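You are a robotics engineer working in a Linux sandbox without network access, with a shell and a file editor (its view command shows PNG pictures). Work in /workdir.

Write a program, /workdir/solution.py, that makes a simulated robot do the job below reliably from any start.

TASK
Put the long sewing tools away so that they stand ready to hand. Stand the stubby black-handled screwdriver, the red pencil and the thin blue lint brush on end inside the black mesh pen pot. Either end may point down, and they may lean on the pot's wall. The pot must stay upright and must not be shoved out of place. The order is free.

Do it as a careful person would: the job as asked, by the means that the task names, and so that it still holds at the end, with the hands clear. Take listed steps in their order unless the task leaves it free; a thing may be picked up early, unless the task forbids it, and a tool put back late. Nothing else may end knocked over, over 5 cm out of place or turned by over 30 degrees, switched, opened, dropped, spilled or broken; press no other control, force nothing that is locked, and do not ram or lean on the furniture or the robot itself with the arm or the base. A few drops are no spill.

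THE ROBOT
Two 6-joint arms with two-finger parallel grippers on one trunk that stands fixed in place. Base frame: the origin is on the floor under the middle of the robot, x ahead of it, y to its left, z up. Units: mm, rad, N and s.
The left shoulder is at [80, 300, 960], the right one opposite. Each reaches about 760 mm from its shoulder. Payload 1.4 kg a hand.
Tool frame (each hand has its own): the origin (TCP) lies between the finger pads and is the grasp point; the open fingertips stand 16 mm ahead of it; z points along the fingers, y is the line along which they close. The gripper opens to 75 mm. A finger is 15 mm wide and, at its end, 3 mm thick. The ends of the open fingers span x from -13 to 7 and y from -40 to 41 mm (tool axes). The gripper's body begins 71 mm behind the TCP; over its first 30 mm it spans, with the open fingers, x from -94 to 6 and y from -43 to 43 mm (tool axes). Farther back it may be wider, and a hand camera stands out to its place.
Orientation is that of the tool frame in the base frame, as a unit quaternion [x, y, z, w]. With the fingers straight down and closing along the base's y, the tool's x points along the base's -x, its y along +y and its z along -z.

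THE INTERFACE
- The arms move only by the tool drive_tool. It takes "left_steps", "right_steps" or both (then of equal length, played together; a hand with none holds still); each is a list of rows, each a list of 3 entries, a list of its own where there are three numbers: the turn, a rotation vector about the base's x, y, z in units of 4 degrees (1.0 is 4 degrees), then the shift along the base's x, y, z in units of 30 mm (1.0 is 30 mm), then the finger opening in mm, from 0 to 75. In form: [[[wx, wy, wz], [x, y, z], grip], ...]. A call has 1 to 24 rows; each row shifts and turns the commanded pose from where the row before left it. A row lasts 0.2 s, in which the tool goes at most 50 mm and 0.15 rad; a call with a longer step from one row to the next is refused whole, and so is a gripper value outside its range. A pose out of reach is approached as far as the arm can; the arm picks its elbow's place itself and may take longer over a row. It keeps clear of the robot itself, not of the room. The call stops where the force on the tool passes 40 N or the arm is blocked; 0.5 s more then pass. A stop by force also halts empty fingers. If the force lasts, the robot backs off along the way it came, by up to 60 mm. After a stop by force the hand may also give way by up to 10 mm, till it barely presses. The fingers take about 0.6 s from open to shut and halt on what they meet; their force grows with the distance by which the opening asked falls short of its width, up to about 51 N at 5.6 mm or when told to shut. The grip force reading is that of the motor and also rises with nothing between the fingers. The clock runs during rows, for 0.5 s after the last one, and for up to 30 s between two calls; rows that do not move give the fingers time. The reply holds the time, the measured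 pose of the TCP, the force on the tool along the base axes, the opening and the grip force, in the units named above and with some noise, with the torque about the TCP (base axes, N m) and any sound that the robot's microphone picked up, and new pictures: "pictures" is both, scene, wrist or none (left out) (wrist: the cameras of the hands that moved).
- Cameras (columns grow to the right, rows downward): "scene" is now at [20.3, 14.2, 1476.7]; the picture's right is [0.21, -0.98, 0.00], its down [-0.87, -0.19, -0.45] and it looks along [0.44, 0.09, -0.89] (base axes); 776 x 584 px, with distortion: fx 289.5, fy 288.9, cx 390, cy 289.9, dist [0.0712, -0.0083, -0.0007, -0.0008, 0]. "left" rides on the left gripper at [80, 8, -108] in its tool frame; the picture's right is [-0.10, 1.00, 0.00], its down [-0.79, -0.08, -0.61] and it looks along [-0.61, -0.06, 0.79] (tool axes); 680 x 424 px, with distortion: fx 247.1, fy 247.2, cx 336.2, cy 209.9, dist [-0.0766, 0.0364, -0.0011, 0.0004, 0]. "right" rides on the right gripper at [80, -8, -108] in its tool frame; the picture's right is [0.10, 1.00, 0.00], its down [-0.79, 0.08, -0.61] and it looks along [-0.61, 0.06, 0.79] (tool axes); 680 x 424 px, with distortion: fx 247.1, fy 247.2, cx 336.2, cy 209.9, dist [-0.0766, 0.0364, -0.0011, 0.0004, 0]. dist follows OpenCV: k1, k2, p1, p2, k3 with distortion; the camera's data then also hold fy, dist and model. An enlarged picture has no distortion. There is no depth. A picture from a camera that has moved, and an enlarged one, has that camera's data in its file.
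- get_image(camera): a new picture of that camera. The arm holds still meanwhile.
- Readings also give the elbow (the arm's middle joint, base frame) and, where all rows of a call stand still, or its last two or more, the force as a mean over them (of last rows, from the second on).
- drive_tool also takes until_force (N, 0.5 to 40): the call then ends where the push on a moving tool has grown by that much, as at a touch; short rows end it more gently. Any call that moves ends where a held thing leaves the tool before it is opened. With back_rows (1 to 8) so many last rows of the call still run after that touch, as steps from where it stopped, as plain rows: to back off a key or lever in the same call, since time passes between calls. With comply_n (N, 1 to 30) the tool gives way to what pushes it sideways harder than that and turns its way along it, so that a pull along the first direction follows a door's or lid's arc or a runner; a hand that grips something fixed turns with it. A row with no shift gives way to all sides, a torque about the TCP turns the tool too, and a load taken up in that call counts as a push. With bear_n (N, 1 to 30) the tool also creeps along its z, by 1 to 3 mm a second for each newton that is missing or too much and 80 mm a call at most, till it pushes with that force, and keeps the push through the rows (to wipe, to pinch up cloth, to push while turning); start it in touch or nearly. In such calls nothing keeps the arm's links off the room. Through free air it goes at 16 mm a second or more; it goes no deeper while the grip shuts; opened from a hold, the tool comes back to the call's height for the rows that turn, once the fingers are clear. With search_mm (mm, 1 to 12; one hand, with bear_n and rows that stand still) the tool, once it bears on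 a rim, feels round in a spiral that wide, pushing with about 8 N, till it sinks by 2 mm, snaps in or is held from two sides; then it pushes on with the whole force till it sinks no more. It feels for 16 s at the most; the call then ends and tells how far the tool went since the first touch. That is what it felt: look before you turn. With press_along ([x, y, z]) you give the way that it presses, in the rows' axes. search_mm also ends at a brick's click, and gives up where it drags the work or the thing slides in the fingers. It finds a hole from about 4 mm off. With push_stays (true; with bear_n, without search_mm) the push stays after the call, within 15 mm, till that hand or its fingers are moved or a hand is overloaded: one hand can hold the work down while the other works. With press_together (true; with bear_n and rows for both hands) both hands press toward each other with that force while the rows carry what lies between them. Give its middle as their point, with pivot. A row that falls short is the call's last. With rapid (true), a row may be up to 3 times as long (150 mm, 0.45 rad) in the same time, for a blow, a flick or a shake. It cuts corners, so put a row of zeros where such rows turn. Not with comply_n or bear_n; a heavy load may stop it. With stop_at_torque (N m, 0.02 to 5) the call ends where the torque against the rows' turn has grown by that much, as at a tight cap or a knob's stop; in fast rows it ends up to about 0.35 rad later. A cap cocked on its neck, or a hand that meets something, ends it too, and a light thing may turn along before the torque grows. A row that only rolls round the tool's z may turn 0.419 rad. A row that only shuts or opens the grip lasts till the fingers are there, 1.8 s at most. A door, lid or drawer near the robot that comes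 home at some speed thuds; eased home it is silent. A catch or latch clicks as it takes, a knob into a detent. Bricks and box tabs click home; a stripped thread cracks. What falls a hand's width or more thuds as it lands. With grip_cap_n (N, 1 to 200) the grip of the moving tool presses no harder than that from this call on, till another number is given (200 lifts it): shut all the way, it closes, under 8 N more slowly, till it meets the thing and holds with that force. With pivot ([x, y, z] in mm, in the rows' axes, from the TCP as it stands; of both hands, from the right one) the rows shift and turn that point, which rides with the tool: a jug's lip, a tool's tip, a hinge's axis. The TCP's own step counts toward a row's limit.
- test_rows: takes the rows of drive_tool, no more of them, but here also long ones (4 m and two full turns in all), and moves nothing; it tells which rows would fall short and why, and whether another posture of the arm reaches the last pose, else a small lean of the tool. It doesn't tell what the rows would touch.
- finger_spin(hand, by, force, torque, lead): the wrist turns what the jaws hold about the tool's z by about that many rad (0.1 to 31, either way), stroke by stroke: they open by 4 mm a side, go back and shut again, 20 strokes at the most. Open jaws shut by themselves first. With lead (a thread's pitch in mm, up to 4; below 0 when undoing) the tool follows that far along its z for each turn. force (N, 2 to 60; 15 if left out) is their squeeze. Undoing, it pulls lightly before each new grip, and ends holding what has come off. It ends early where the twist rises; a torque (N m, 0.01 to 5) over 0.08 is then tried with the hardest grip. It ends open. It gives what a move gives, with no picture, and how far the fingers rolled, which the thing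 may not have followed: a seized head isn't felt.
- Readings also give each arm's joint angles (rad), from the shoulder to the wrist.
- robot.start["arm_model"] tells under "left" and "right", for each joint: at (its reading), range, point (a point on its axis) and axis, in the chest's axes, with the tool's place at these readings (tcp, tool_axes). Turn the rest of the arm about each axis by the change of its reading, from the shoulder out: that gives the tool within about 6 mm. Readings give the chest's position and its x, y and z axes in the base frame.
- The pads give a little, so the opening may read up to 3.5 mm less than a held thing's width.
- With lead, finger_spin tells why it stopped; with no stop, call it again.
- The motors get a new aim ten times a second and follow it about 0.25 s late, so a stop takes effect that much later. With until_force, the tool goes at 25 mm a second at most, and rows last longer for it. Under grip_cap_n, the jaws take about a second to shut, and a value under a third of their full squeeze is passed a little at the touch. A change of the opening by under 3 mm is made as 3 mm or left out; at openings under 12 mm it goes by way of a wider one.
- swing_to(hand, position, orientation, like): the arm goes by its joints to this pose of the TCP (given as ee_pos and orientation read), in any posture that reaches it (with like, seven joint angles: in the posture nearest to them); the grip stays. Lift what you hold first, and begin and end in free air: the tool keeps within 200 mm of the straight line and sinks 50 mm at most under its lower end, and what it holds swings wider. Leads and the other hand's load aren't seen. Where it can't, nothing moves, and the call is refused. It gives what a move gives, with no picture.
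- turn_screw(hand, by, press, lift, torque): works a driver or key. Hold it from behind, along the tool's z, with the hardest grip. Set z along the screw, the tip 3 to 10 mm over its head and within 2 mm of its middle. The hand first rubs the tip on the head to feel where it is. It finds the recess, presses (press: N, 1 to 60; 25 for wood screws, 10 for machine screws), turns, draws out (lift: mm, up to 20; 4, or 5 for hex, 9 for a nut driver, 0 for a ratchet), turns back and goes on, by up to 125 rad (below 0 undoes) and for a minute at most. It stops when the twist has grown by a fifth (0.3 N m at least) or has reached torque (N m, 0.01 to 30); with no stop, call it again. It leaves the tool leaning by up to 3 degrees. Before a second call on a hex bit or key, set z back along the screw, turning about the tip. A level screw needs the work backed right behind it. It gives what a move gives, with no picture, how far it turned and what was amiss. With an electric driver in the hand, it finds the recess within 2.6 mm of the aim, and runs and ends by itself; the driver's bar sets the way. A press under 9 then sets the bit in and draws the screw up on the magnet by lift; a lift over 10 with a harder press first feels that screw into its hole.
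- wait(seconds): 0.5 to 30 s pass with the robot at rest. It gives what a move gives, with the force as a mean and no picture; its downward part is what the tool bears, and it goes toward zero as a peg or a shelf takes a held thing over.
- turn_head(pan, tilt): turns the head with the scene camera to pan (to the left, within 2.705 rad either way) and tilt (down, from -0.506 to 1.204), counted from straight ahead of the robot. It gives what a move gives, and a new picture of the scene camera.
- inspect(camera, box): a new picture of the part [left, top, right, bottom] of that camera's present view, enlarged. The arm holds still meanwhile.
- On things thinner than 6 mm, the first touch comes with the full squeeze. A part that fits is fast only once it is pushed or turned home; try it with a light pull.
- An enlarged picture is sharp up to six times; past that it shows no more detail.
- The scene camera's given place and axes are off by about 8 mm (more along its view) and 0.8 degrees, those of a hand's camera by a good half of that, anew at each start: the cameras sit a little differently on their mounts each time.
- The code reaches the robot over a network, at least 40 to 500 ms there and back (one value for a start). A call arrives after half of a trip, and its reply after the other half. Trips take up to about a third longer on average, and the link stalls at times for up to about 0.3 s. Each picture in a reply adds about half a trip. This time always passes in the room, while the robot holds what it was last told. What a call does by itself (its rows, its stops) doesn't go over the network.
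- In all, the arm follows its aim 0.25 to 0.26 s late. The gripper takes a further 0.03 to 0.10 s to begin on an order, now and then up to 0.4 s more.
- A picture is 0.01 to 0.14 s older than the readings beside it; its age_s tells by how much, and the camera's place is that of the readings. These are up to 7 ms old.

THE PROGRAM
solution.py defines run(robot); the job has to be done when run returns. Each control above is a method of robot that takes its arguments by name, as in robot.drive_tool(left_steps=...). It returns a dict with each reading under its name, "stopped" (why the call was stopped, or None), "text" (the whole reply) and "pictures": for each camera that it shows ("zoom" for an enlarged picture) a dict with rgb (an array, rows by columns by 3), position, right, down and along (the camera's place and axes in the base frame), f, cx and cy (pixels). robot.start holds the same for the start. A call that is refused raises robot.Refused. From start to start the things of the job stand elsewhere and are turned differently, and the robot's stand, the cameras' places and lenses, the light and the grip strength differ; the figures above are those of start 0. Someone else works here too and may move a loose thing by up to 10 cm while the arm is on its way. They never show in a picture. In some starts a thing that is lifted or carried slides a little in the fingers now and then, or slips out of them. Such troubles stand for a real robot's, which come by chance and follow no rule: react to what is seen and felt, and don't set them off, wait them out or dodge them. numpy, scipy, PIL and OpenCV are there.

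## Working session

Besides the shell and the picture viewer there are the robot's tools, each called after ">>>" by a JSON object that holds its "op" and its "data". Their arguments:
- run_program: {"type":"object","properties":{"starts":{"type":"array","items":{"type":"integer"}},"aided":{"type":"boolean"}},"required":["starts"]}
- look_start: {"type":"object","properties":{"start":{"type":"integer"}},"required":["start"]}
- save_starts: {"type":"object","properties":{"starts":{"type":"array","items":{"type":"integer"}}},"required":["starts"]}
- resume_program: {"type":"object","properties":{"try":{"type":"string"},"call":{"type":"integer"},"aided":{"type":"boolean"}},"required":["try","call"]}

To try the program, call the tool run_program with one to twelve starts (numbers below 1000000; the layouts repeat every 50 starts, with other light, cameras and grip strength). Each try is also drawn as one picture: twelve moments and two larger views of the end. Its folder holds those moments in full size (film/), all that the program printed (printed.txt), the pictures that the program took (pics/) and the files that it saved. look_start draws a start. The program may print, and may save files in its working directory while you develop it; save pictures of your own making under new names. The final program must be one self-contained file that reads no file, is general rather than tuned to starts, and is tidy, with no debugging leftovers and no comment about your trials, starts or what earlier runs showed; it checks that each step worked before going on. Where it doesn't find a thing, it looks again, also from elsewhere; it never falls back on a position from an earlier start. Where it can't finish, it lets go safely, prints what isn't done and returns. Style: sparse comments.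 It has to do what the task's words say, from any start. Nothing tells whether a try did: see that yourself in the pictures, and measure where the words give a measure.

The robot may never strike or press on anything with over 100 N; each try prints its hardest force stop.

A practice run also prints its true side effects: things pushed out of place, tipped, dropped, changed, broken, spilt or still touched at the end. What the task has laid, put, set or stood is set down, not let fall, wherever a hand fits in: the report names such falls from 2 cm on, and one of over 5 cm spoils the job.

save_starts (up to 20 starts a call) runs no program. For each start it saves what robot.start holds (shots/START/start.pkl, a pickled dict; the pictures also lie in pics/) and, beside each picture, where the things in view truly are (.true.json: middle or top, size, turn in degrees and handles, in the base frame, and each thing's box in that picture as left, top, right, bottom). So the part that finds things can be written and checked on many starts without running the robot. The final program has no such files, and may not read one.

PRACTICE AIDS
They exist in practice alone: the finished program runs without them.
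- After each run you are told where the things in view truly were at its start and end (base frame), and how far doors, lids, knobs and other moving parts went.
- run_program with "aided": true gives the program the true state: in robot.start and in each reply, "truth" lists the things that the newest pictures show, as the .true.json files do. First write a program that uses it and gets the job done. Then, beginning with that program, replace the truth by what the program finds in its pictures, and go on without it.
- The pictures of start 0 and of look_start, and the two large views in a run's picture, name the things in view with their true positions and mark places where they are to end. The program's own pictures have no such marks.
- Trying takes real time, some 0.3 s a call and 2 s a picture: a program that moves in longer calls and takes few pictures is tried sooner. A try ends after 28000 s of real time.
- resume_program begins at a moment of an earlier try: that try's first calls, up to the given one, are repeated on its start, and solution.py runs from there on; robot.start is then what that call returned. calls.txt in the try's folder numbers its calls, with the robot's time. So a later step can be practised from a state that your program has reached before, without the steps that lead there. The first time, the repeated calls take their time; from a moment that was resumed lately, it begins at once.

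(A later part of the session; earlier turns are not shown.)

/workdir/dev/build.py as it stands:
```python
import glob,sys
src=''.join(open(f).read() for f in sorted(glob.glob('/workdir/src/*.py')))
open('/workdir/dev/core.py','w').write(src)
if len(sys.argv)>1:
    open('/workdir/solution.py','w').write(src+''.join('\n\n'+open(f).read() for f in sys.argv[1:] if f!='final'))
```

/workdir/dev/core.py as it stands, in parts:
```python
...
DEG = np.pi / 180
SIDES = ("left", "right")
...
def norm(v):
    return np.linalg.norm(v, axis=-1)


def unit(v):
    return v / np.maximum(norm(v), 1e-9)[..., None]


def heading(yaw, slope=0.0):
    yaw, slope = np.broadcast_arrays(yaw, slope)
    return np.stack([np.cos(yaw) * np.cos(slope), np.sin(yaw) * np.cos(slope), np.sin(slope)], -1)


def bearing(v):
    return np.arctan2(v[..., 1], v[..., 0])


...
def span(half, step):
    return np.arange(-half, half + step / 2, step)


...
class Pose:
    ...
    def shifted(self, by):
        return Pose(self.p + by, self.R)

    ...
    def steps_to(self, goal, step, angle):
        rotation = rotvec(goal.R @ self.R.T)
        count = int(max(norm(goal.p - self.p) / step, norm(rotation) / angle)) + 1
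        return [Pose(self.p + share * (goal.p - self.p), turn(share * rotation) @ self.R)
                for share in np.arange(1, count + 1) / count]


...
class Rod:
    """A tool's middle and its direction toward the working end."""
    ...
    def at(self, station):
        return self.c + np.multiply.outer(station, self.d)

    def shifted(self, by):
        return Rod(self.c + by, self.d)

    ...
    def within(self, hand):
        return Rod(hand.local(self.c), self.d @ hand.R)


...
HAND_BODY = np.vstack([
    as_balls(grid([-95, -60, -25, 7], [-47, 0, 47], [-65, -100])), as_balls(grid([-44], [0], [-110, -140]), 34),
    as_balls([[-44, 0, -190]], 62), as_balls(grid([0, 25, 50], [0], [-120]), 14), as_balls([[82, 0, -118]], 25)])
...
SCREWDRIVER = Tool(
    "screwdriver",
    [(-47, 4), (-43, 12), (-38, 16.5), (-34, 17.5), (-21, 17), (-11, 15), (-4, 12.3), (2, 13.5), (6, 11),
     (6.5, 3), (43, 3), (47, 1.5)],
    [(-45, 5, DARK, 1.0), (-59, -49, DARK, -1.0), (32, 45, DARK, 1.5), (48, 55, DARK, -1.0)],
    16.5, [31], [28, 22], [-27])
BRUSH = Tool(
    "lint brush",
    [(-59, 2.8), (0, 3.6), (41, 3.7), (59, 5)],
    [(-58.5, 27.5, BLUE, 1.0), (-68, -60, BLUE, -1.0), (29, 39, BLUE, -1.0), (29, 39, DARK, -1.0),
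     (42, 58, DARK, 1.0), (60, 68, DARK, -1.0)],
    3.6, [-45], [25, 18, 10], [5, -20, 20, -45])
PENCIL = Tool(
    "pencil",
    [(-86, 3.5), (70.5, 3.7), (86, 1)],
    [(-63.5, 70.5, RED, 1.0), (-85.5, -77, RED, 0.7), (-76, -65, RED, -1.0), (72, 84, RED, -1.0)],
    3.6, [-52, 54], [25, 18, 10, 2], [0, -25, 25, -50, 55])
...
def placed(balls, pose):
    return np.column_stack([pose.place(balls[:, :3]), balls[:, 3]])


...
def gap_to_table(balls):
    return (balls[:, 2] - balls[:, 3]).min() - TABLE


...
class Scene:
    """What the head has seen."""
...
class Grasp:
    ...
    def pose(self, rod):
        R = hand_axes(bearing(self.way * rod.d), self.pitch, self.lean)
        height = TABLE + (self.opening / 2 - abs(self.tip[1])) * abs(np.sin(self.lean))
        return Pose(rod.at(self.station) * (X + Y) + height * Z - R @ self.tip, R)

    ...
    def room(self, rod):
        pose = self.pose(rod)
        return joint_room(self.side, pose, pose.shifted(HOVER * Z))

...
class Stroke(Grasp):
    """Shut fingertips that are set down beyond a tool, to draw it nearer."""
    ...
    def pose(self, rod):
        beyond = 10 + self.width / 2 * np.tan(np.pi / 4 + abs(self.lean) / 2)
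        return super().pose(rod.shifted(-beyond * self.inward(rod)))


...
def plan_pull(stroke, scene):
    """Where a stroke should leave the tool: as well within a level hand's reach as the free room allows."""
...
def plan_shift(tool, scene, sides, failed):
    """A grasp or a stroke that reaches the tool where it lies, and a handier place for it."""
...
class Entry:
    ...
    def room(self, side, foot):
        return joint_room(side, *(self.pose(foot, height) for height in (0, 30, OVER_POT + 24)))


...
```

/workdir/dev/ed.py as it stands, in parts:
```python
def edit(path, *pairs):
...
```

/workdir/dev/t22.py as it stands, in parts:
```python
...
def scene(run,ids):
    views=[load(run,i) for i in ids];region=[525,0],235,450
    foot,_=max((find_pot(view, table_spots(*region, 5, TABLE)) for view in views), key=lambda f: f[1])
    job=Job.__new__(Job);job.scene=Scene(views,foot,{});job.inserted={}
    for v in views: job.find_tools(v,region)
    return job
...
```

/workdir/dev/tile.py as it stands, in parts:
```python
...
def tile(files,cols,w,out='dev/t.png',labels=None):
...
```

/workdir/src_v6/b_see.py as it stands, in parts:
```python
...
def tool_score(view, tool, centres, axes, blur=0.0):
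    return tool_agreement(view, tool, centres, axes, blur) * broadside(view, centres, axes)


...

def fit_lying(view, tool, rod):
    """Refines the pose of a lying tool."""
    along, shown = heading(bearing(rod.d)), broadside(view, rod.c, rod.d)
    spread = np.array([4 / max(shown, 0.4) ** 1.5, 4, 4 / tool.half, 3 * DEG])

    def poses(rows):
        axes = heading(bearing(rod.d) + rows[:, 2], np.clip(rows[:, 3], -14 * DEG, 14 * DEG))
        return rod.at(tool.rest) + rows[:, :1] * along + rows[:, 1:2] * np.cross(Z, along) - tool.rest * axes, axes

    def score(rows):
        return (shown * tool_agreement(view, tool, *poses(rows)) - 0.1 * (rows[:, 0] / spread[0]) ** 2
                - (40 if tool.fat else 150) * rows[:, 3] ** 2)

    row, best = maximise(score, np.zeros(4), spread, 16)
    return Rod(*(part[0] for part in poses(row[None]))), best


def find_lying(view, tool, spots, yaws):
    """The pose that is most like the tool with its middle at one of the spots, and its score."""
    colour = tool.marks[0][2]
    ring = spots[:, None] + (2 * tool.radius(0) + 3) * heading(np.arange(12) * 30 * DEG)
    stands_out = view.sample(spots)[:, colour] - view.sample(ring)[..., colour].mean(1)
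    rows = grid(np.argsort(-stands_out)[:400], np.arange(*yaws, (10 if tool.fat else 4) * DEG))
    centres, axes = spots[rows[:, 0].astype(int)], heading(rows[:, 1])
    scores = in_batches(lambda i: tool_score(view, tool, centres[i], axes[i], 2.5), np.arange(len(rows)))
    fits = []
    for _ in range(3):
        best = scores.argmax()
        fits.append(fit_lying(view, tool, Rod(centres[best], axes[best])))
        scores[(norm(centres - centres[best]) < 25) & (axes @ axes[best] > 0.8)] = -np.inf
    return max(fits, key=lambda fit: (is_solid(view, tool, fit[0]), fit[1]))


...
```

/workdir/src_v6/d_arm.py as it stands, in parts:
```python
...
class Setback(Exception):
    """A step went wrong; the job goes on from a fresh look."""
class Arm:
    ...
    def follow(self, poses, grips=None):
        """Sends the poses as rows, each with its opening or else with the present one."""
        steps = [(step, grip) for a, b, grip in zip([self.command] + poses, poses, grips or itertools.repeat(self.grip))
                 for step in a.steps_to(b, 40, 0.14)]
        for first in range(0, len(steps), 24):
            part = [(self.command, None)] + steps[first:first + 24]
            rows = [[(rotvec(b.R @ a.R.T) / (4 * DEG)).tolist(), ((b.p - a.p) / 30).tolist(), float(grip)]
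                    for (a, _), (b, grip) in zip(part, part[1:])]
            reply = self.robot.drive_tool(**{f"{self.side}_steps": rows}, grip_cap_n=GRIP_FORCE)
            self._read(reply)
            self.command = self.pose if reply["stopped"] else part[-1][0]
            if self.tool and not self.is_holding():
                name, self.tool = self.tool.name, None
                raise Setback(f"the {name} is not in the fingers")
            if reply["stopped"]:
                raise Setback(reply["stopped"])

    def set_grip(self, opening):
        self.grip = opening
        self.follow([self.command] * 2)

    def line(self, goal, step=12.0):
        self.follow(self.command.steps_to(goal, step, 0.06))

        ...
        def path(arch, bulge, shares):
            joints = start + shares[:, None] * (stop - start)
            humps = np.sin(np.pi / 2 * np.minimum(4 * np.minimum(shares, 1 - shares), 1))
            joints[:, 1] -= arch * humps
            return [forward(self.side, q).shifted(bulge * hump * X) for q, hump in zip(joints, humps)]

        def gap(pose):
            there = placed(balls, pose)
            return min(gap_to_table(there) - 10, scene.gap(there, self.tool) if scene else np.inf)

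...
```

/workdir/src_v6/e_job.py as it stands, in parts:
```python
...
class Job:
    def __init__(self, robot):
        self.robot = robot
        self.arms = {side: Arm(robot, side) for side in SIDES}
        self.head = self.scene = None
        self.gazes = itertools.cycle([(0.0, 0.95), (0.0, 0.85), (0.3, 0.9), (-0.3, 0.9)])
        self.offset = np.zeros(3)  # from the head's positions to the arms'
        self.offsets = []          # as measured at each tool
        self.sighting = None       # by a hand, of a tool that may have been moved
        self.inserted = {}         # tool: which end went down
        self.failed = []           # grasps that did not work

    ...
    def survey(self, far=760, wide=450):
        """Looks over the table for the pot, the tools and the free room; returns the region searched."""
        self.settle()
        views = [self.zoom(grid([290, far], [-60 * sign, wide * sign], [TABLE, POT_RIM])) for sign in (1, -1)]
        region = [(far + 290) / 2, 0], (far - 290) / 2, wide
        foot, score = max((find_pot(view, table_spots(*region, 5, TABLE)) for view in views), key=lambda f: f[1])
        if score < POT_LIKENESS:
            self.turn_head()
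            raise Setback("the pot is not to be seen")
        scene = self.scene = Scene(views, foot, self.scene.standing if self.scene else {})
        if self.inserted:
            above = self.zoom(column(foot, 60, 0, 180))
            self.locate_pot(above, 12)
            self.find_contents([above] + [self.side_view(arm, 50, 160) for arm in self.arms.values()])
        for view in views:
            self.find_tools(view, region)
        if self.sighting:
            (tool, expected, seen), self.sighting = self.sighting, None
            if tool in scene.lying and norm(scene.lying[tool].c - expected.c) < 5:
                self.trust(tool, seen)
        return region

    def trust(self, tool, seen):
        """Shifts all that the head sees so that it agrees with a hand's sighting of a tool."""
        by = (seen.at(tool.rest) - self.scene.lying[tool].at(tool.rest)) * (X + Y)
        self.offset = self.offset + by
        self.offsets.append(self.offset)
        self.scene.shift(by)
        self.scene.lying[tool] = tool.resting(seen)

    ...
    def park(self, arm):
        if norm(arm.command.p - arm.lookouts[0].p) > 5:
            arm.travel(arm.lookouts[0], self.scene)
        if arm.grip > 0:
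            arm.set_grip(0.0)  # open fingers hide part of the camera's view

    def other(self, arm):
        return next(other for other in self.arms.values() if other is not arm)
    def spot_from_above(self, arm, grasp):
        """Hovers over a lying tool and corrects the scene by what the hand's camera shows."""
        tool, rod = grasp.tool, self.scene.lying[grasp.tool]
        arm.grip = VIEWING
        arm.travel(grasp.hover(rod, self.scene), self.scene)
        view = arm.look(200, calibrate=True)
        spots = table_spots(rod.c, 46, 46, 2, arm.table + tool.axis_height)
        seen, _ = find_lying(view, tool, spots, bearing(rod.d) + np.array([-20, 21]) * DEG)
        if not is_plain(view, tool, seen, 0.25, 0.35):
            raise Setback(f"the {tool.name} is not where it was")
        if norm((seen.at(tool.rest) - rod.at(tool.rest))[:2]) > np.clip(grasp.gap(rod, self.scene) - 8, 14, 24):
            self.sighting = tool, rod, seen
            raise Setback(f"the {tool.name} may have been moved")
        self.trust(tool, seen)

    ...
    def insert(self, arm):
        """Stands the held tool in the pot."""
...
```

```bash
cd /workdir && cat > solution.py <<'E'
import numpy as np
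from scipy.spatial.transform import Rotation
def run(robot):
    s='left' if robot.start['left_ee_pos'][2]<robot.start['right_ee_pos'][2] else 'right'
    def show(r,tag=''):
        R=Rotation.from_quat(r[s+'_orientation']).as_matrix();p=np.array(r[s+'_ee_pos']);w=r[s+'_width']
        tips=sorted([p+R@[6,k*w/2,16] for k in(-1,1)],key=lambda t:t[2])
        print(tag,r['t'],'tips',*np.round(tips,1),'w',w,r[s+'_grasp_force'],'F',r[s+'_ft_force'],r['stopped'],[(t['centre'],t['yaw'],t['tilt']) for t in r.get('truth') or [] if t['name']=='pencil'])
    show(robot.start,'start')
    R=Rotation.from_quat(robot.start[s+'_orientation']).as_matrix();y=R[:,1]*-np.sign(R[2,1]);w=robot.start[s+'_width']
    print('lean',np.degrees(np.arcsin(y[2])))
    row=lambda d,g,n=1:[[[0,0,0],list(np.array(d)/30/n),g]]*n
    go=lambda rows,tag:show(robot.drive_tool(**{s+'_steps':rows},grip_cap_n=25,pictures='wrist' if tag!='lift' else 'scene'),tag)
    n=6;rows=[]
    for g in np.linspace(w,16,n+1)[1:]: rows+=row(y*(w-7)/2/n,float(g))
    go(rows,'narrow')
    go(row([0,0,0],0,2),'shut')
    go(row([0,0,60],0,7),'lift')
E
```

```text
(no output)
```

>>> {"op": "resume_program", "data": {"try": "028_start35", "call": 338, "aided": true}}

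```text
start 35: the program ran to its end; ended at 758 s after 3 calls; force stops 0; side effects: pencil is still touched; picture: runs/037_start35/film.png
truly, at the start (base frame, mm): stubby screwdriver middle [517.0, -166.0, 796.0], turned 20.0 degrees; pen pot middle [539.0, 33.0, 829.0], turned -170.0 degrees; pencil middle [648.0, 29.0, 784.0], turned -94.0 degrees; lint brush middle [601.0, -335.0, 784.0], turned 124.0 degrees; marking chalk middle [774.0, 261.0, 783.0], turned -70.0 degrees; calico swatch middle [774.0, -233.0, 780.0], its own corners [[707.0, -181.0, 781.0], [711.0, -280.0, 780.0], [840.0, -282.0, 780.0], [835.0, -184.0, 781.0]], 100% lying open; marking chalk middle [771.0, 189.0, 783.0], turned -20.0 degrees; denim swatch middle [773.0, -94.0, 781.0], its own corners [[721.0, -28.0, 781.0], [700.0, -124.0, 781.0], [824.0, -157.0, 781.0], [845.0, -61.0, 781.0]], 100% lying open
truly, at the end (base frame, mm): stubby screwdriver middle [548.0, 43.0, 831.0], turned 33.0 degrees; pen pot middle [539.0, 33.0, 829.0], turned -170.0 degrees; pencil middle [637.0, 23.0, 806.0], turned -92.0 degrees; lint brush middle [525.0, 14.0, 843.0], turned -79.0 degrees; denim swatch middle [773.0, -94.0, 781.0], its own corners [[721.0, -28.0, 781.0], [700.0, -124.0, 781.0], [824.0, -157.0, 781.0], [845.0, -61.0, 781.0]], 100% lying open; cotton swatch middle [783.0, 47.0, 780.0], its own corners [[729.0, 112.0, 780.0], [711.0, 15.0, 782.0], [836.0, -16.0, 780.0], [854.0, 81.0, 780.0]], 100% lying open; calico swatch middle [774.0, -233.0, 780.0], its own corners [[707.0, -181.0, 781.0], [711.0, -280.0, 780.0], [840.0, -282.0, 780.0], [835.0, -184.0, 781.0]], 100% lying open; marking chalk middle [771.0, 189.0, 783.0], turned -20.0 degrees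; duster middle [925.0, -37.0, 781.0], its own corners [[855.0, 23.0, 781.0], [864.0, -106.0, 781.0], [994.0, -97.0, 781.0], [984.0, 32.0, 781.0]], 100% lying open; marking chalk middle [774.0, 261.0, 783.0], turned -70.0 degrees; thimble middle [950.0, 100.0, 790.0], turned -90.0 degrees; broken plastic bobbin middle [975.0, -140.0, 786.0], turned -60.0 degrees; empty bobbin middle [970.0, -170.0, 786.0], turned -90.0 degrees; empty parts tray middle [890.0, 220.0, 789.0], turned -90.0 degrees; empty bobbin middle [970.0, -215.0, 786.0], turned -90.0 degrees; cardigan button middle [1058.0, -30.0, 784.0], turned -16.0 degrees
start 751.7 tips [637.1 -14.6 786.7] [676.1 -13.7 811.7] w 46.3 0.0 F [-1.5, -0.4, 4.8] None [([648.0, 29.0, 784.0], -94.0, 0)]
lean -32.71393410281638
narrow 753.6 tips [646.  -13.5 787.8] [658.8 -13.4 796.9] w 15.7 0.0 F [6.2, 1.1, 3.0] None [([654.0, 29.0, 784.0], -90.0, 18)]
shut 755.8 tips [648.5 -13.6 788.4] [653.1 -13.5 791.7] w 5.6 26.5 F [2.9, 0.2, 1.5] None [([655.0, 29.0, 784.0], -91.0, 9)]
lift 758.0 tips [630.2 -20.2 812.9] [635.  -20.1 815.7] w 5.6 26.9 F [-2.5, -1.0, -2.0] None [([637.0, 23.0, 806.0], -92.0, 14)]
```

>>> {"op": "resume_program", "data": {"try": "028_start35", "call": 536, "aided": true}}

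```text
start 35: the program ran to its end; ended at 1420 s after 3 calls; force stops 0; side effects: none; picture: runs/038_start35/film.png
truly, at the start (base frame, mm): stubby screwdriver middle [517.0, -166.0, 796.0], turned 20.0 degrees; pen pot middle [539.0, 33.0, 829.0], turned -170.0 degrees; pencil middle [648.0, 29.0, 784.0], turned -94.0 degrees; lint brush middle [601.0, -335.0, 784.0], turned 124.0 degrees; marking chalk middle [774.0, 261.0, 783.0], turned -70.0 degrees; calico swatch middle [774.0, -233.0, 780.0], its own corners [[707.0, -181.0, 781.0], [711.0, -280.0, 780.0], [840.0, -282.0, 780.0], [835.0, -184.0, 781.0]], 100% lying open; marking chalk middle [771.0, 189.0, 783.0], turned -20.0 degrees; denim swatch middle [773.0, -94.0, 781.0], its own corners [[721.0, -28.0, 781.0], [700.0, -124.0, 781.0], [824.0, -157.0, 781.0], [845.0, -61.0, 781.0]], 100% lying open
truly, at the end (base frame, mm): stubby screwdriver middle [548.0, 43.0, 831.0], turned 33.0 degrees; pen pot middle [539.0, 33.0, 829.0], turned -170.0 degrees; pencil middle [688.0, 27.0, 784.0], turned -93.0 degrees; lint brush middle [525.0, 14.0, 843.0], turned -79.0 degrees; denim swatch middle [773.0, -94.0, 781.0], its own corners [[721.0, -28.0, 781.0], [700.0, -124.0, 781.0], [824.0, -157.0, 781.0], [845.0, -61.0, 781.0]], 100% lying open; cotton swatch middle [783.0, 47.0, 780.0], its own corners [[729.0, 112.0, 780.0], [711.0, 15.0, 782.0], [836.0, -16.0, 780.0], [854.0, 81.0, 780.0]], 100% lying open; calico swatch middle [774.0, -233.0, 780.0], its own corners [[707.0, -181.0, 781.0], [711.0, -280.0, 780.0], [840.0, -282.0, 780.0], [835.0, -184.0, 781.0]], 100% lying open; marking chalk middle [771.0, 189.0, 783.0], turned -20.0 degrees; duster middle [925.0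, -37.0, 781.0], its own corners [[855.0, 23.0, 781.0], [864.0, -106.0, 781.0], [994.0, -97.0, 781.0], [984.0, 32.0, 781.0]], 100% lying open; marking chalk middle [774.0, 261.0, 783.0], turned -70.0 degrees; thimble middle [950.0, 100.0, 790.0], turned -90.0 degrees; broken plastic bobbin middle [975.0, -140.0, 786.0], turned -60.0 degrees; empty bobbin middle [970.0, -170.0, 786.0], turned -90.0 degrees; empty parts tray middle [890.0, 220.0, 789.0], turned -90.0 degrees; empty bobbin middle [970.0, -215.0, 786.0], turned -90.0 degrees; cardigan button middle [1058.0, -30.0, 784.0], turned -16.0 degrees
truly, parts that move: front machine presser foot slides from 0 (shut) to 9 (open) mm: -0 at the start, -0 to -0 on the way, -0 at the end; front machine tension dial turns from 0 (shut) to 200 (open) degrees: 80 at the start, 80 to 80 on the way, 80 at the end
start 1413.8 tips [668.4 -16.5 787.9] [706.5 -18.5 820.8] w 50.4 0.0 F [2.2, 0.8, 4.5] None [([681.0, 27.0, 784.0], -96.0, 108)]
lean -40.81183998444381
narrow 1415.8 tips [675.5 -16.  788.6] [688.4 -17.  800.8] w 17.8 0.0 F [1.0, -1.1, 4.1] None [([685.0, 27.0, 784.0], -93.0, 98)]
shut 1417.5 tips [675.3 -14.9 788.2] [675.3 -14.9 788.2] w 0.0 40.4 F [-0.8, -0.8, 2.2] None [([688.0, 27.0, 784.0], -93.0, 90)]
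lift 1419.8 tips [662.3 -19.9 813.8] [662.3 -19.9 813.8] w 0.0 40.8 F [-5.2, -2.2, -2.7] None [([688.0, 27.0, 784.0], -93.0, 90)]
```

```bash
cd /workdir && grep -B4 "SETBACK" runs/031_start32/trace.txt | cut -c1-170; grep "find_lying.*brush" runs/031_start32/trace.txt | cut -c1-170 | head -6; cat > /tmp/e.py <<'E'
import sys;sys.path.insert(0,'dev')
from ed import edit
edit('src/b_see.py',
('''def fit_lying(view, tool, rod):
    """Refines the pose of a lying tool."""
    along''','''def refine_lying(view, tool, rod):
    """The best pose of a lying tool close to the given one, and its score."""
    along'''),
('''def find_lying(view, tool, spots, yaws):''','''def fit_lying(view, tool, rod):
    """Refines the pose; a thin tool, of which only a part may show, is also tried farther along its line."""
    rod, score = refine_lying(view, tool, rod)
    shifts, along = span(60, 2), heading(bearing(rod.d))
    scores = tool_score(view, tool, rod.c + np.outer(shifts, along), np.tile(rod.d, (len(shifts), 1)), 1.0)
    best = shifts[(scores - 0.05 * np.abs(shifts)).argmax()]
    return (rod, score) if tool.fat or abs(best) < 5 else refine_lying(view, tool, rod.shifted(best * along))


def find_lying(view, tool, spots, yaws):'''))
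edit('src/d_arm.py',
('''    def line(self, goal, step=12.0):''','''    def pinch(self, width):
        """Shuts on something that lies on the table; a leaning hand keeps its lower finger where it is."""
        across = self.pose.R[:, 1]
        if abs(across[2]) > np.sin(10 * DEG):
            shift = -np.sign(across[2]) * (self.opening - width) / 2 * across
            shares = np.arange(1, 7) / 6
            self.follow([self.command.shifted(share * shift) for share in shares],
                        self.opening + shares * (width + 9 - self.opening))
        self.set_grip(0.0)

    def line(self, goal, step=12.0):'''),
('''        steps = [(step, grip) for a, b, grip in zip([self.command] + poses, poses, grips or itertools.repeat(self.grip))
                 for step in a.steps_to(b, 40, 0.14)]''','''        grips = itertools.repeat(self.grip) if grips is None else grips
        steps = [(step, grip) for a, b, grip in zip([self.command] + poses, poses, grips)
                 for step in a.steps_to(b, 40, 0.14)]'''))
edit('src/e_job.py',
('''        self.sighting = None       # by a hand, of a tool that may have been moved
''','''        self.doubted = {}          # tool: where the head saw it before a hand saw it elsewhere
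'''),
('''        if self.sighting:
            (tool, expected, seen), self.sighting = self.sighting, None
            if tool in scene.lying and norm(scene.lying[tool].c - expected.c) < 5:
                self.trust(tool, seen)
''',''),
('''        scene = self.scene = Scene(views, foot,''','''        self.scene = Scene(views, foot,'''),
('''        if norm((seen.at(tool.rest) - rod.at(tool.rest))[:2]) > np.clip(grasp.gap(rod, self.scene) - 8, 14, 24):
            self.sighting = tool, rod, seen
            raise Setback(f"the {tool.name} may have been moved")
''','''        by_head = (rod.at(tool.rest) - self.offset)[:2]
        is_off = norm((seen.at(tool.rest) - rod.at(tool.rest))[:2]) > np.clip(grasp.gap(rod, self.scene) - 8, 14, 24)
        if is_off and norm(by_head - self.doubted.get(tool, np.inf)) > 5:
            self.doubted[tool] = by_head
            self.failed.pop()
            raise Setback(f"the {tool.name} may have been moved")
'''),
('''        arm.set_grip(0.0)
        held = rod.within(arm.pose)
''','''        arm.pinch(grasp.width)
        held = rod.within(arm.pose)
'''))
E
python3 /tmp/e.py && grep -n "scene" src/e_job.py | sed -n '14,24p'
```

```text
[184] mount v37 [-10.2   4.4   9.2] 0.45
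[184] find_lying v37 lint brush [ 537.9 -232.8  789. ] yaw -59 tilt 89 score 63.8 q 0.79 1.00  true [538.0, -243.0, 784.0] yaw -60.0 tilt 0
[194] lower True at [ 515.1 -194.8  785.6] off [ 0.2 -0.7] to 755.00 tips 785.48 F 4.70
[195] fit_lying v38 lint brush [ 550.8 -224.6  789.1] yaw -61 tilt 90 score -8.4 q 0.01 0.60 moved [12.9  8.2  0. ] [-0.7 -0.4 -1.6] 
[195] SETBACK the lint brush is not between the fingers
[9] find_lying v4 lint brush [ 647.2 -295.8  783.6] yaw -10 tilt 89 score 56.2 q 0.93 1.00  true [635.0, -288.0, 784.0] yaw -9.0 tilt 0
[52] find_lying v8 lint brush [ 638.7 -290.8  783.6] yaw -10 tilt 89 score 56.6 q 0.93 1.00  true [635.0, -288.0, 784.0] yaw -9.0 tilt 0
[125] find_lying v21 lint brush [ 638.9 -293.1  783.6] yaw -10 tilt 89 score 55.7 q 0.93 1.00  true [635.0, -288.0, 784.0] yaw -9.0 tilt 0
[127] find_lying v27 lint brush [ 654. -286.  785.] yaw -10 tilt 90 score 44.9 q 0.78 1.00  true [635.0, -288.0, 784.0] yaw -9.0 tilt 0
[182] find_lying v31 lint brush [ 541.4 -244.   783.6] yaw -60 tilt 89 score 67.8 q 0.95 1.00  true [538.0, -243.0, 784.0] yaw -60.0 tilt 0
[184] find_lying v37 lint brush [ 537.9 -232.8  789. ] yaw -59 tilt 89 score 63.8 q 0.79 1.00  true [538.0, -243.0, 784.0] yaw -60.0 tilt 0
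86:        self.scene.shift(by)
87:        self.scene.lying[tool] = tool.resting(seen)
93:            self.scene.shift(usual - self.offset)
98:        scene = self.scene
99:        view.hide(column(scene.foot, POT_OUTER, 0, POT_RIM - TABLE))
100:        for tool, rod in scene.standing.items():
101:            view.hide_tool(tool, rod.shifted(scene.foot))
106:                if score > scene.scores.get(tool, 0):
107:                    scene.lying[tool], scene.scores[tool] = rod, score
108:                    scene.standing.pop(tool, None)
114:        views = self.scene.views
```

```bash
cd /workdir && sed -i 's/rows+=row(y\*(w-7)\/2\/n,float(g))/rows+=row(y*[.5,.5,1.15]*(w-7)\/2\/n,float(g))/' solution.py && grep -n "rows+=" solution.py
```

```text
15:    for g in np.linspace(w,16,n+1)[1:]: rows+=row(y*[.5,.5,1.15]*(w-7)/2/n,float(g))
```

>>> {"op": "resume_program", "data": {"try": "028_start35", "call": 536, "aided": true}}

```text
start 35: the program ran to its end; ended at 1420 s after 3 calls; force stops 0; side effects: none; picture: runs/039_start35/film.png
truly, at the start (base frame, mm): stubby screwdriver middle [517.0, -166.0, 796.0], turned 20.0 degrees; pen pot middle [539.0, 33.0, 829.0], turned -170.0 degrees; pencil middle [648.0, 29.0, 784.0], turned -94.0 degrees; lint brush middle [601.0, -335.0, 784.0], turned 124.0 degrees; marking chalk middle [774.0, 261.0, 783.0], turned -70.0 degrees; calico swatch middle [774.0, -233.0, 780.0], its own corners [[707.0, -181.0, 781.0], [711.0, -280.0, 780.0], [840.0, -282.0, 780.0], [835.0, -184.0, 781.0]], 100% lying open; marking chalk middle [771.0, 189.0, 783.0], turned -20.0 degrees; denim swatch middle [773.0, -94.0, 781.0], its own corners [[721.0, -28.0, 781.0], [700.0, -124.0, 781.0], [824.0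, -157.0, 781.0], [845.0, -61.0, 781.0]], 100% lying open
truly, at the end (base frame, mm): stubby screwdriver middle [548.0, 43.0, 831.0], turned 33.0 degrees; pen pot middle [539.0, 33.0, 829.0], turned -170.0 degrees; pencil middle [699.0, 27.0, 784.0], turned -89.0 degrees; lint brush middle [525.0, 14.0, 843.0], turned -79.0 degrees; denim swatch middle [773.0, -94.0, 781.0], its own corners [[721.0, -28.0, 781.0], [700.0, -124.0, 781.0], [824.0, -157.0, 781.0], [845.0, -61.0, 781.0]], 100% lying open; cotton swatch middle [783.0, 47.0, 780.0], its own corners [[729.0, 112.0, 780.0], [711.0, 15.0, 782.0], [836.0, -16.0, 780.0], [854.0, 81.0, 780.0]], 100% lying open; calico swatch middle [774.0, -233.0, 780.0], its own corners [[707.0, -181.0, 781.0], [711.0, -280.0, 780.0], [840.0, -282.0, 780.0], [835.0, -184.0, 781.0]], 100% lying open; marking chalk middle [771.0, 189.0, 783.0], turned -20.0 degrees; duster middle [925.0, -37.0, 781.0], its own corners [[855.0, 23.0, 781.0], [864.0, -106.0, 781.0], [994.0, -97.0, 781.0], [984.0, 32.0, 781.0]], 100% lying open; marking chalk middle [774.0, 261.0, 783.0], turned -70.0 degrees; thimble middle [950.0, 100.0, 790.0], turned -90.0 degrees; broken plastic bobbin middle [975.0, -140.0, 786.0], turned -60.0 degrees; empty bobbin middle [970.0, -170.0, 786.0], turned -90.0 degrees; empty parts tray middle [890.0, 220.0, 789.0], turned -90.0 degrees; empty bobbin middle [970.0, -215.0, 786.0], turned -90.0 degrees; bobbin middle [1052.0, -147.0, 788.0], turned -90.0 degrees
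start 1413.8 tips [668.4 -16.5 787.9] [706.5 -18.5 820.8] w 50.4 0.0 F [2.2, 0.8, 4.5] None [([681.0, 27.0, 784.0], -96.0, 108)]
lean -40.81183998444381
narrow 1415.8 tips [679.  -14.8 788.3] [692.4 -15.8 800.6] w 18.2 0.0 F [-4.5, -3.2, 5.5] None [([687.0, 27.0, 784.0], -92.0, 91)]
shut 1417.7 tips [682.8 -14.9 790.5] [682.8 -14.9 790.5] w 0.0 27.4 F [-3.1, -1.7, 2.3] None [([699.0, 27.0, 784.0], -89.0, 18)]
lift 1419.9 tips [670.5 -18.5 813.1] [670.5 -18.5 813.1] w 0.0 27.8 F [0.1, 0.2, -1.9] None [([699.0, 27.0, 784.0], -89.0, 18)]
```

>>> {"op": "resume_program", "data": {"try": "028_start35", "call": 338, "aided": true}}

```text
start 35: the program ran to its end; ended at 758 s after 3 calls; force stops 0; side effects: pencil is still touched; picture: runs/040_start35/film.png
truly, at the start (base frame, mm): stubby screwdriver middle [517.0, -166.0, 796.0], turned 20.0 degrees; pen pot middle [539.0, 33.0, 829.0], turned -170.0 degrees; pencil middle [648.0, 29.0, 784.0], turned -94.0 degrees; lint brush middle [601.0, -335.0, 784.0], turned 124.0 degrees; marking chalk middle [774.0, 261.0, 783.0], turned -70.0 degrees; calico swatch middle [774.0, -233.0, 780.0], its own corners [[707.0, -181.0, 781.0], [711.0, -280.0, 780.0], [840.0, -282.0, 780.0], [835.0, -184.0, 781.0]], 100% lying open; marking chalk middle [771.0, 189.0, 783.0], turned -20.0 degrees; denim swatch middle [773.0, -94.0, 781.0], its own corners [[721.0, -28.0, 781.0], [700.0, -124.0, 781.0], [824.0, -157.0, 781.0], [845.0, -61.0, 781.0]], 100% lying open
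truly, at the end (base frame, mm): stubby screwdriver middle [548.0, 43.0, 831.0], turned 33.0 degrees; pen pot middle [539.0, 33.0, 829.0], turned -170.0 degrees; pencil middle [645.0, 24.0, 806.0], turned -91.0 degrees; lint brush middle [525.0, 14.0, 843.0], turned -79.0 degrees; denim swatch middle [773.0, -94.0, 781.0], its own corners [[721.0, -28.0, 781.0], [700.0, -124.0, 781.0], [824.0, -157.0, 781.0], [845.0, -61.0, 781.0]], 100% lying open; cotton swatch middle [783.0, 47.0, 780.0], its own corners [[729.0, 112.0, 780.0], [711.0, 15.0, 782.0], [836.0, -16.0, 780.0], [854.0, 81.0, 780.0]], 100% lying open; calico swatch middle [774.0, -233.0, 780.0], its own corners [[707.0, -181.0, 781.0], [711.0, -280.0, 780.0], [840.0, -282.0, 780.0], [835.0, -184.0, 781.0]], 100% lying open; marking chalk middle [771.0, 189.0, 783.0], turned -20.0 degrees; duster middle [925.0, -37.0, 781.0], its own corners [[855.0, 23.0, 781.0], [864.0, -106.0, 781.0], [994.0, -97.0, 781.0], [984.0, 32.0, 781.0]], 100% lying open; marking chalk middle [774.0, 261.0, 783.0], turned -70.0 degrees; thimble middle [950.0, 100.0, 790.0], turned -90.0 degrees; broken plastic bobbin middle [975.0, -140.0, 786.0], turned -60.0 degrees; empty bobbin middle [970.0, -170.0, 786.0], turned -90.0 degrees; empty parts tray middle [890.0, 220.0, 789.0], turned -90.0 degrees; empty bobbin middle [970.0, -215.0, 786.0], turned -90.0 degrees; cardigan button middle [1058.0, -30.0, 784.0], turned -16.0 degrees
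start 751.7 tips [637.1 -14.6 786.7] [676.1 -13.7 811.7] w 46.3 0.0 F [-1.5, -0.4, 4.8] None [([648.0, 29.0, 784.0], -94.0, 0)]
lean -32.71393410281638
narrow 753.6 tips [648.6 -13.3 787.4] [661.8 -13.  796.4] w 16.0 0.0 F [3.8, 0.6, 5.1] None [([655.0, 29.0, 784.0], -89.0, 18)]
shut 755.3 tips [652.8 -13.2 788.5] [657.4 -13.1 791.6] w 5.6 27.4 F [-3.1, -1.7, 2.7] None [([658.0, 29.0, 785.0], -90.0, 5)]
lift 757.5 tips [639.4 -18.4 812.9] [644.2 -18.2 815.7] w 5.6 27.7 F [11.0, 4.2, -1.9] None [([645.0, 24.0, 806.0], -91.0, 9)]
```

```bash
cd /workdir && cp solution_v6_final.py solution.py && cat > /tmp/e.py <<'E'
import sys;sys.path.insert(0,'dev')
from ed import edit
edit('src/d_arm.py',
('    def pinch(self, width):','    def line(self, goal','''    def close_in(self, width):
        """Narrows the fingers of a leaning hand on something thin, keeping the lower one on the table."""
        across = self.pose.R[:, 1]
        shift = -np.sign(across[2]) * (self.opening - width) / 2 * across * (0.7, 0.7, 1.1)
        shares = np.arange(1, 7) / 6
        self.follow([self.command.shifted(share * shift) for share in shares],
                    self.opening + shares * (width + 9 - self.opening))

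'''))
edit('src/e_job.py',('''        arm.pinch(grasp.width)
''','''        if abs(grasp.lean) > 10 * DEG and not tool.fat:
            arm.close_in(grasp.width)
        arm.set_grip(0.0)
'''))
E
python3 /tmp/e.py; python3 dev/build.py; cat > dev/t32.py <<'E'
from core import *
import time,sys
class V: camera=Pose(np.array([33,0,1488.]),np.eye(3))
foot=np.array([539,33,780.]);edge=440
st={BRUSH:Rod(np.array([-14,-19,63.]),unit(np.array([.3,.4,-1.]))),SCREWDRIVER:Rod(np.array([5,5,51.]),Z)}
for x,y,yaw in [(648,29,-94),(660,29,-92),(670,29,-90),(685,27,-92),(700,27,-90),(670,0,-80),(670,-20,-100),(690,0,90)]:
    sc=Scene([V],foot,st,{PENCIL:Rod(np.array([x,y,783.6]),heading(yaw*DEG))})
    m=np.zeros((1000,1200),np.uint8);m[int(edge)-16:int(edge)+270,:1000]=1;cv2.circle(m,(int(foot[1]+600),int(foot[0])),45,0,-1)
    sc.is_bare=lambda p:m[p[...,0].astype(int),p[...,1].astype(int)+600]>0
    t0=time.time();tool=PENCIL;rod=sc.lying[tool]
    g,lie=plan_shift(tool,sc,SIDES,[])
    print(x,y,yaw,g and f'{type(g).__name__[0]}{g.side[0]} s{g.station} w{g.way} p{g.pitch/DEG:.0f} l{g.lean/DEG:.0f} r{g.room(rod):.2f} g{g.gap(rod,sc):.0f}'+(f' pull{(lie.c-rod.c).round()}' if isinstance(g,Stroke) else ''),round(time.time()-t0),flush=True)
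    if len(sys.argv)>1:
        S=[Stroke(side,tool,s,w,p*DEG,l*DEG) for side in SIDES for s in (-70,-50,55,70) for w in(1,-1) for p in range(-36,49,12) for l in range(-56,57,8)]
        S=[s for s in S if s.room(rod)>.02 and s.gap(rod,sc)>4 and gap_to_table(placed(HAND_BODY,s.pose(rod)))>8]
        S.sort(key=lambda s:-s.gap(rod,sc))
        for s in S[:5]:
            p=plan_pull(s,sc);print('    ',s.side,s.station,s.way,round(s.pitch/DEG),round(s.lean/DEG),f'r{s.room(rod):.2f} g{s.gap(rod,sc):.0f}',p and (p.c-rod.c).round())
E
cd dev && python3 t32.py x
```

```text
648 29 -94 Gr s55 w-1 p24 l-24 r0.04 g30 15
     right 70 -1 24 -24 r0.02 g21 None
     left -70 1 -12 32 r0.03 g5 None
660 29 -92 Gl s-25 w1 p24 l32 r0.07 g23 14
     left -70 -1 -36 -32 r0.10 g7 None
     right 70 1 -36 32 r0.07 g7 None
670 29 -90 Gl s-25 w1 p24 l32 r0.05 g23 15
     left -70 -1 -36 -32 r0.08 g12 None
     right 70 1 -36 40 r0.14 g11 None
     right 70 1 -36 48 r0.25 g7 [-38. -14.   0.]
     left -70 -1 -36 -40 r0.22 g5 None
685 27 -92 Gl s0 w1 p24 l40 r0.05 g14 14
     right 70 1 -36 40 r0.09 g20 None
     left -70 -1 -36 -40 r0.12 g18 None
     right 70 1 -36 48 r0.20 g15 None
     left -70 -1 -36 -48 r0.24 g13 None
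     left -70 1 0 40 r0.07 g13 None
700 27 -90 Gl s-50 w1 p6 l40 r0.04 g12 15
     right 70 1 -36 48 r0.11 g30 None
     left -70 -1 -36 -40 r0.07 g26 None
     left -70 -1 -36 -48 r0.19 g21 None
     right 55 1 -36 48 r0.09 g19 None
     left -70 1 12 40 r0.04 g18 None
670 0 -80 Sr s25 w1 p-36 l48 r0.16 g9 pull[-35. -20.   0.] 14
     right 70 1 -36 40 r0.06 g54 None
     right 70 1 -36 48 r0.18 g53 None
     right 55 1 -36 40 r0.05 g40 None
     right 55 1 -36 48 r0.18 g38 None
     right 70 1 -24 40 r0.06 g32 None
670 -20 -100 Gr s55 w-1 p24 l-24 r0.07 g34 15
     right 70 -1 24 -24 r0.06 g52 [-39.  -7.   0.]
     right 70 1 -36 24 r0.03 g48 [-39.  -7.   0.]
     right 55 -1 24 -24 r0.03 g43 [-39.  -7.   0.]
     right 70 1 -36 32 r0.17 g41 [-39.  -7.   0.]
     right 70 1 -36 40 r0.30 g36 [-39.  -7.   0.]
690 0 90 Sr s-50 w-1 p-36 l40 r0.06 g31 pull[-38. -14.   0.] 15
     right -70 -1 -36 40 r0.09 g46 [-38. -14.   0.]
     right -70 -1 -36 48 r0.20 g42 [-38. -14.   0.]
     right -50 -1 -36 40 r0.06 g31 [-38. -14.   0.]
     right -70 -1 -24 40 r0.04 g29 None
     right -50 -1 -36 48 r0.17 g27 None
```

```bash
cd /workdir && python3 dev/build.py dev/hook.py && python3 -c "import ast;ast.parse(open('solution.py').read())"
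```

```text
(no output)
```

>>> {"op": "run_program", "data": {"starts": [35,85,135,185], "aided": true}}

```text
start 35: the program ran to its end; ended at 711 s after 397 calls; force stops 0; side effects: none; picture: runs/041_start35/film.png
truly, at the start (base frame, mm): stubby screwdriver middle [517.0, -166.0, 796.0], turned 20.0 degrees; pen pot middle [539.0, 33.0, 829.0], turned -170.0 degrees; pencil middle [648.0, 29.0, 784.0], turned -94.0 degrees; lint brush middle [601.0, -335.0, 784.0], turned 124.0 degrees; marking chalk middle [774.0, 261.0, 783.0], turned -70.0 degrees; calico swatch middle [774.0, -233.0, 780.0], its own corners [[707.0, -181.0, 781.0], [711.0, -280.0, 780.0], [840.0, -282.0, 780.0], [835.0, -184.0, 781.0]], 100% lying open; marking chalk middle [771.0, 189.0, 783.0], turned -20.0 degrees; denim swatch middle [773.0, -94.0, 781.0], its own corners [[721.0, -28.0, 781.0], [700.0, -124.0, 781.0], [824.0, -157.0, 781.0], [845.0, -61.0, 781.0]], 100% lying open
truly, at the end (base frame, mm): stubby screwdriver middle [546.0, 43.0, 831.0], turned 35.0 degrees; pen pot middle [539.0, 32.0, 829.0], turned -170.0 degrees; pencil middle [556.0, 41.0, 857.0], turned 63.0 degrees; lint brush middle [540.0, 30.0, 835.0], turned -115.0 degrees
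truly, parts that move: front machine presser foot slides from 0 (shut) to 9 (open) mm: -0 at the start, -0 to -0 on the way, -0 at the end; tweezers leg turns from 0 (shut) to 3 (open) degrees: -0 at the start, -0 to -0 on the way, -0 at the end; front machine tension dial turns from 0 (shut) to 200 (open) degrees: 80 at the start, 80 to 80 on the way, 80 at the end; front machine reverse lever slides from 0 (shut) to 13 (open) mm: -0 at the start, -0 to -0 on the way, -0 at the end; front machine stitch length dial turns from 0 (shut) to 120 (open) degrees: 40 at the start, 40 to 40 on the way, 40 at the end
Trying again: the pencil is not in the fingers
All three tools stand in the pot.

start 85: the program ran to its end; ended at 721 s after 514 calls; force stops 0; side effects: none; picture: runs/041_start85/film.png
truly, at the start (base frame, mm): stubby screwdriver middle [517.0, -166.0, 796.0], turned 20.0 degrees; pen pot middle [539.0, 33.0, 829.0], turned -170.0 degrees; pencil middle [648.0, 29.0, 784.0], turned -94.0 degrees; lint brush middle [601.0, -335.0, 784.0], turned 124.0 degrees; marking chalk middle [774.0, 261.0, 783.0], turned -70.0 degrees; calico swatch middle [774.0, -233.0, 780.0], its own corners [[707.0, -181.0, 781.0], [711.0, -280.0, 780.0], [840.0, -282.0, 780.0], [835.0, -184.0, 781.0]], 100% lying open; marking chalk middle [771.0, 189.0, 783.0], turned -20.0 degrees; denim swatch middle [773.0, -94.0, 781.0], its own corners [[721.0, -28.0, 781.0], [700.0, -124.0, 781.0], [824.0, -157.0, 781.0], [845.0, -61.0, 781.0]], 100% lying open
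truly, at the end (base frame, mm): stubby screwdriver middle [548.0, 45.0, 832.0], turned 25.0 degrees; pen pot middle [539.0, 33.0, 829.0], turned -170.0 degrees; pencil middle [556.0, 41.0, 857.0], turned 57.0 degrees; lint brush middle [538.0, 34.0, 834.0], turned -119.0 degrees
truly, parts that move: front machine bobbin cover slides from 0 (shut) to 32 (open) mm: 0 at the start, 0 to 0 on the way, 0 at the end; front machine threader grip turns from 0 (shut) to 10 (open) degrees: -0 at the start, -0 to -0 on the way, -0 at the end; front machine needle bar slides from 0 (shut) to 32 (open) mm: 0 at the start, 0 to 0 on the way, 0 at the end; front machine presser foot slides from 0 (shut) to 9 (open) mm: -0 at the start, -0 to -0 on the way, -0 at the end; tweezers leg turns from 0 (shut) to 3 (open) degrees: -0 at the start, -0 to -0 on the way, -0 at the end; front machine tension dial turns from 0 (shut) to 200 (open) degrees: 80 at the start, 80 to 80 on the way, 80 at the end; front machine reverse lever slides from 0 (shut) to 13 (open) mm: -0 at the start, -0 to -0 on the way, -0 at the end; front machine needle threader slides from 0 (shut) to 34 (open) mm: -0 at the start, -0 to -0 on the way, -0 at the end
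Trying again: the fingers do not get around the lint brush
Trying again: the pencil is not in the fingers
All three tools stand in the pot.

start 135: the program ran to its end; ended at 669 s after 429 calls; force stops 0; side effects: none; picture: runs/041_start135/film.png
truly, at the start (base frame, mm): stubby screwdriver middle [517.0, -166.0, 796.0], turned 20.0 degrees; pen pot middle [539.0, 33.0, 829.0], turned -170.0 degrees; pencil middle [648.0, 29.0, 784.0], turned -94.0 degrees; lint brush middle [601.0, -335.0, 784.0], turned 124.0 degrees; marking chalk middle [774.0, 261.0, 783.0], turned -70.0 degrees; calico swatch middle [774.0, -233.0, 780.0], its own corners [[707.0, -181.0, 781.0], [711.0, -280.0, 780.0], [840.0, -282.0, 780.0], [835.0, -184.0, 781.0]], 100% lying open; marking chalk middle [771.0, 189.0, 783.0], turned -20.0 degrees; denim swatch middle [773.0, -94.0, 781.0], its own corners [[721.0, -28.0, 781.0], [700.0, -124.0, 781.0], [824.0, -157.0, 781.0], [845.0, -61.0, 781.0]], 100% lying open
truly, at the end (base frame, mm): stubby screwdriver middle [548.0, 46.0, 832.0], turned 28.0 degrees; pen pot middle [540.0, 33.0, 829.0], turned -171.0 degrees; pencil middle [558.0, 26.0, 857.0], turned 14.0 degrees; lint brush middle [552.0, 29.0, 836.0], turned -115.0 degrees
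truly, parts that move: front machine bobbin cover slides from 0 (shut) to 32 (open) mm: 0 at the start, 0 to 0 on the way, 0 at the end; front machine threader grip turns from 0 (shut) to 10 (open) degrees: -0 at the start, -0 to -0 on the way, -0 at the end; front machine needle bar slides from 0 (shut) to 32 (open) mm: 0 at the start, 0 to 0 on the way, 0 at the end; front machine presser foot slides from 0 (shut) to 9 (open) mm: -0 at the start, -0 to -0 on the way, -0 at the end; tweezers leg turns from 0 (shut) to 3 (open) degrees: -0 at the start, -0 to -0 on the way, -0 at the end; front machine tension dial turns from 0 (shut) to 200 (open) degrees: 80 at the start, 80 to 80 on the way, 80 at the end; front machine reverse lever slides from 0 (shut) to 13 (open) mm: -0 at the start, -0 to -0 on the way, -0 at the end
Trying again: the fingers do not get around the lint brush
All three tools stand in the pot.

start 185: the program ran to its end; ended at 801 s after 431 calls; force stops 0; side effects: none; picture: runs/041_start185/film.png
truly, at the start (base frame, mm): stubby screwdriver middle [517.0, -166.0, 796.0], turned 20.0 degrees; pen pot middle [539.0, 33.0, 829.0], turned -170.0 degrees; pencil middle [648.0, 29.0, 784.0], turned -94.0 degrees; lint brush middle [601.0, -335.0, 784.0], turned 124.0 degrees; marking chalk middle [774.0, 261.0, 783.0], turned -70.0 degrees; calico swatch middle [774.0, -233.0, 780.0], its own corners [[707.0, -181.0, 781.0], [711.0, -280.0, 780.0], [840.0, -282.0, 780.0], [835.0, -184.0, 781.0]], 100% lying open; marking chalk middle [771.0, 189.0, 783.0], turned -20.0 degrees; denim swatch middle [773.0, -94.0, 781.0], its own corners [[721.0, -28.0, 781.0], [700.0, -124.0, 781.0], [824.0, -157.0, 781.0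], [845.0, -61.0, 781.0]], 100% lying open
truly, at the end (base frame, mm): stubby screwdriver middle [549.0, 47.0, 832.0], turned 24.0 degrees; pen pot middle [540.0, 34.0, 829.0], turned -170.0 degrees; pencil middle [557.0, 42.0, 857.0], turned 58.0 degrees; lint brush middle [539.0, 35.0, 834.0], turned -118.0 degrees
truly, parts that move: front machine bobbin cover slides from 0 (shut) to 32 (open) mm: 0 at the start, 0 to 0 on the way, 0 at the end; front machine threader grip turns from 0 (shut) to 10 (open) degrees: -0 at the start, -0 to -0 on the way, -0 at the end; front machine needle bar slides from 0 (shut) to 32 (open) mm: 0 at the start, 0 to 0 on the way, 0 at the end; front machine presser foot slides from 0 (shut) to 9 (open) mm: -0 at the start, -0 to -0 on the way, -0 at the end; tweezers leg turns from 0 (shut) to 3 (open) degrees: -0 at the start, -0 to -0 on the way, -0 at the end; front machine tension dial turns from 0 (shut) to 200 (open) degrees: 80 at the start, 80 to 80 on the way, 80 at the end; front machine reverse lever slides from 0 (shut) to 13 (open) mm: -0 at the start, -0 to -0 on the way, -0 at the end
Trying again: the screwdriver is not where it was
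All three tools stand in the pot.
```

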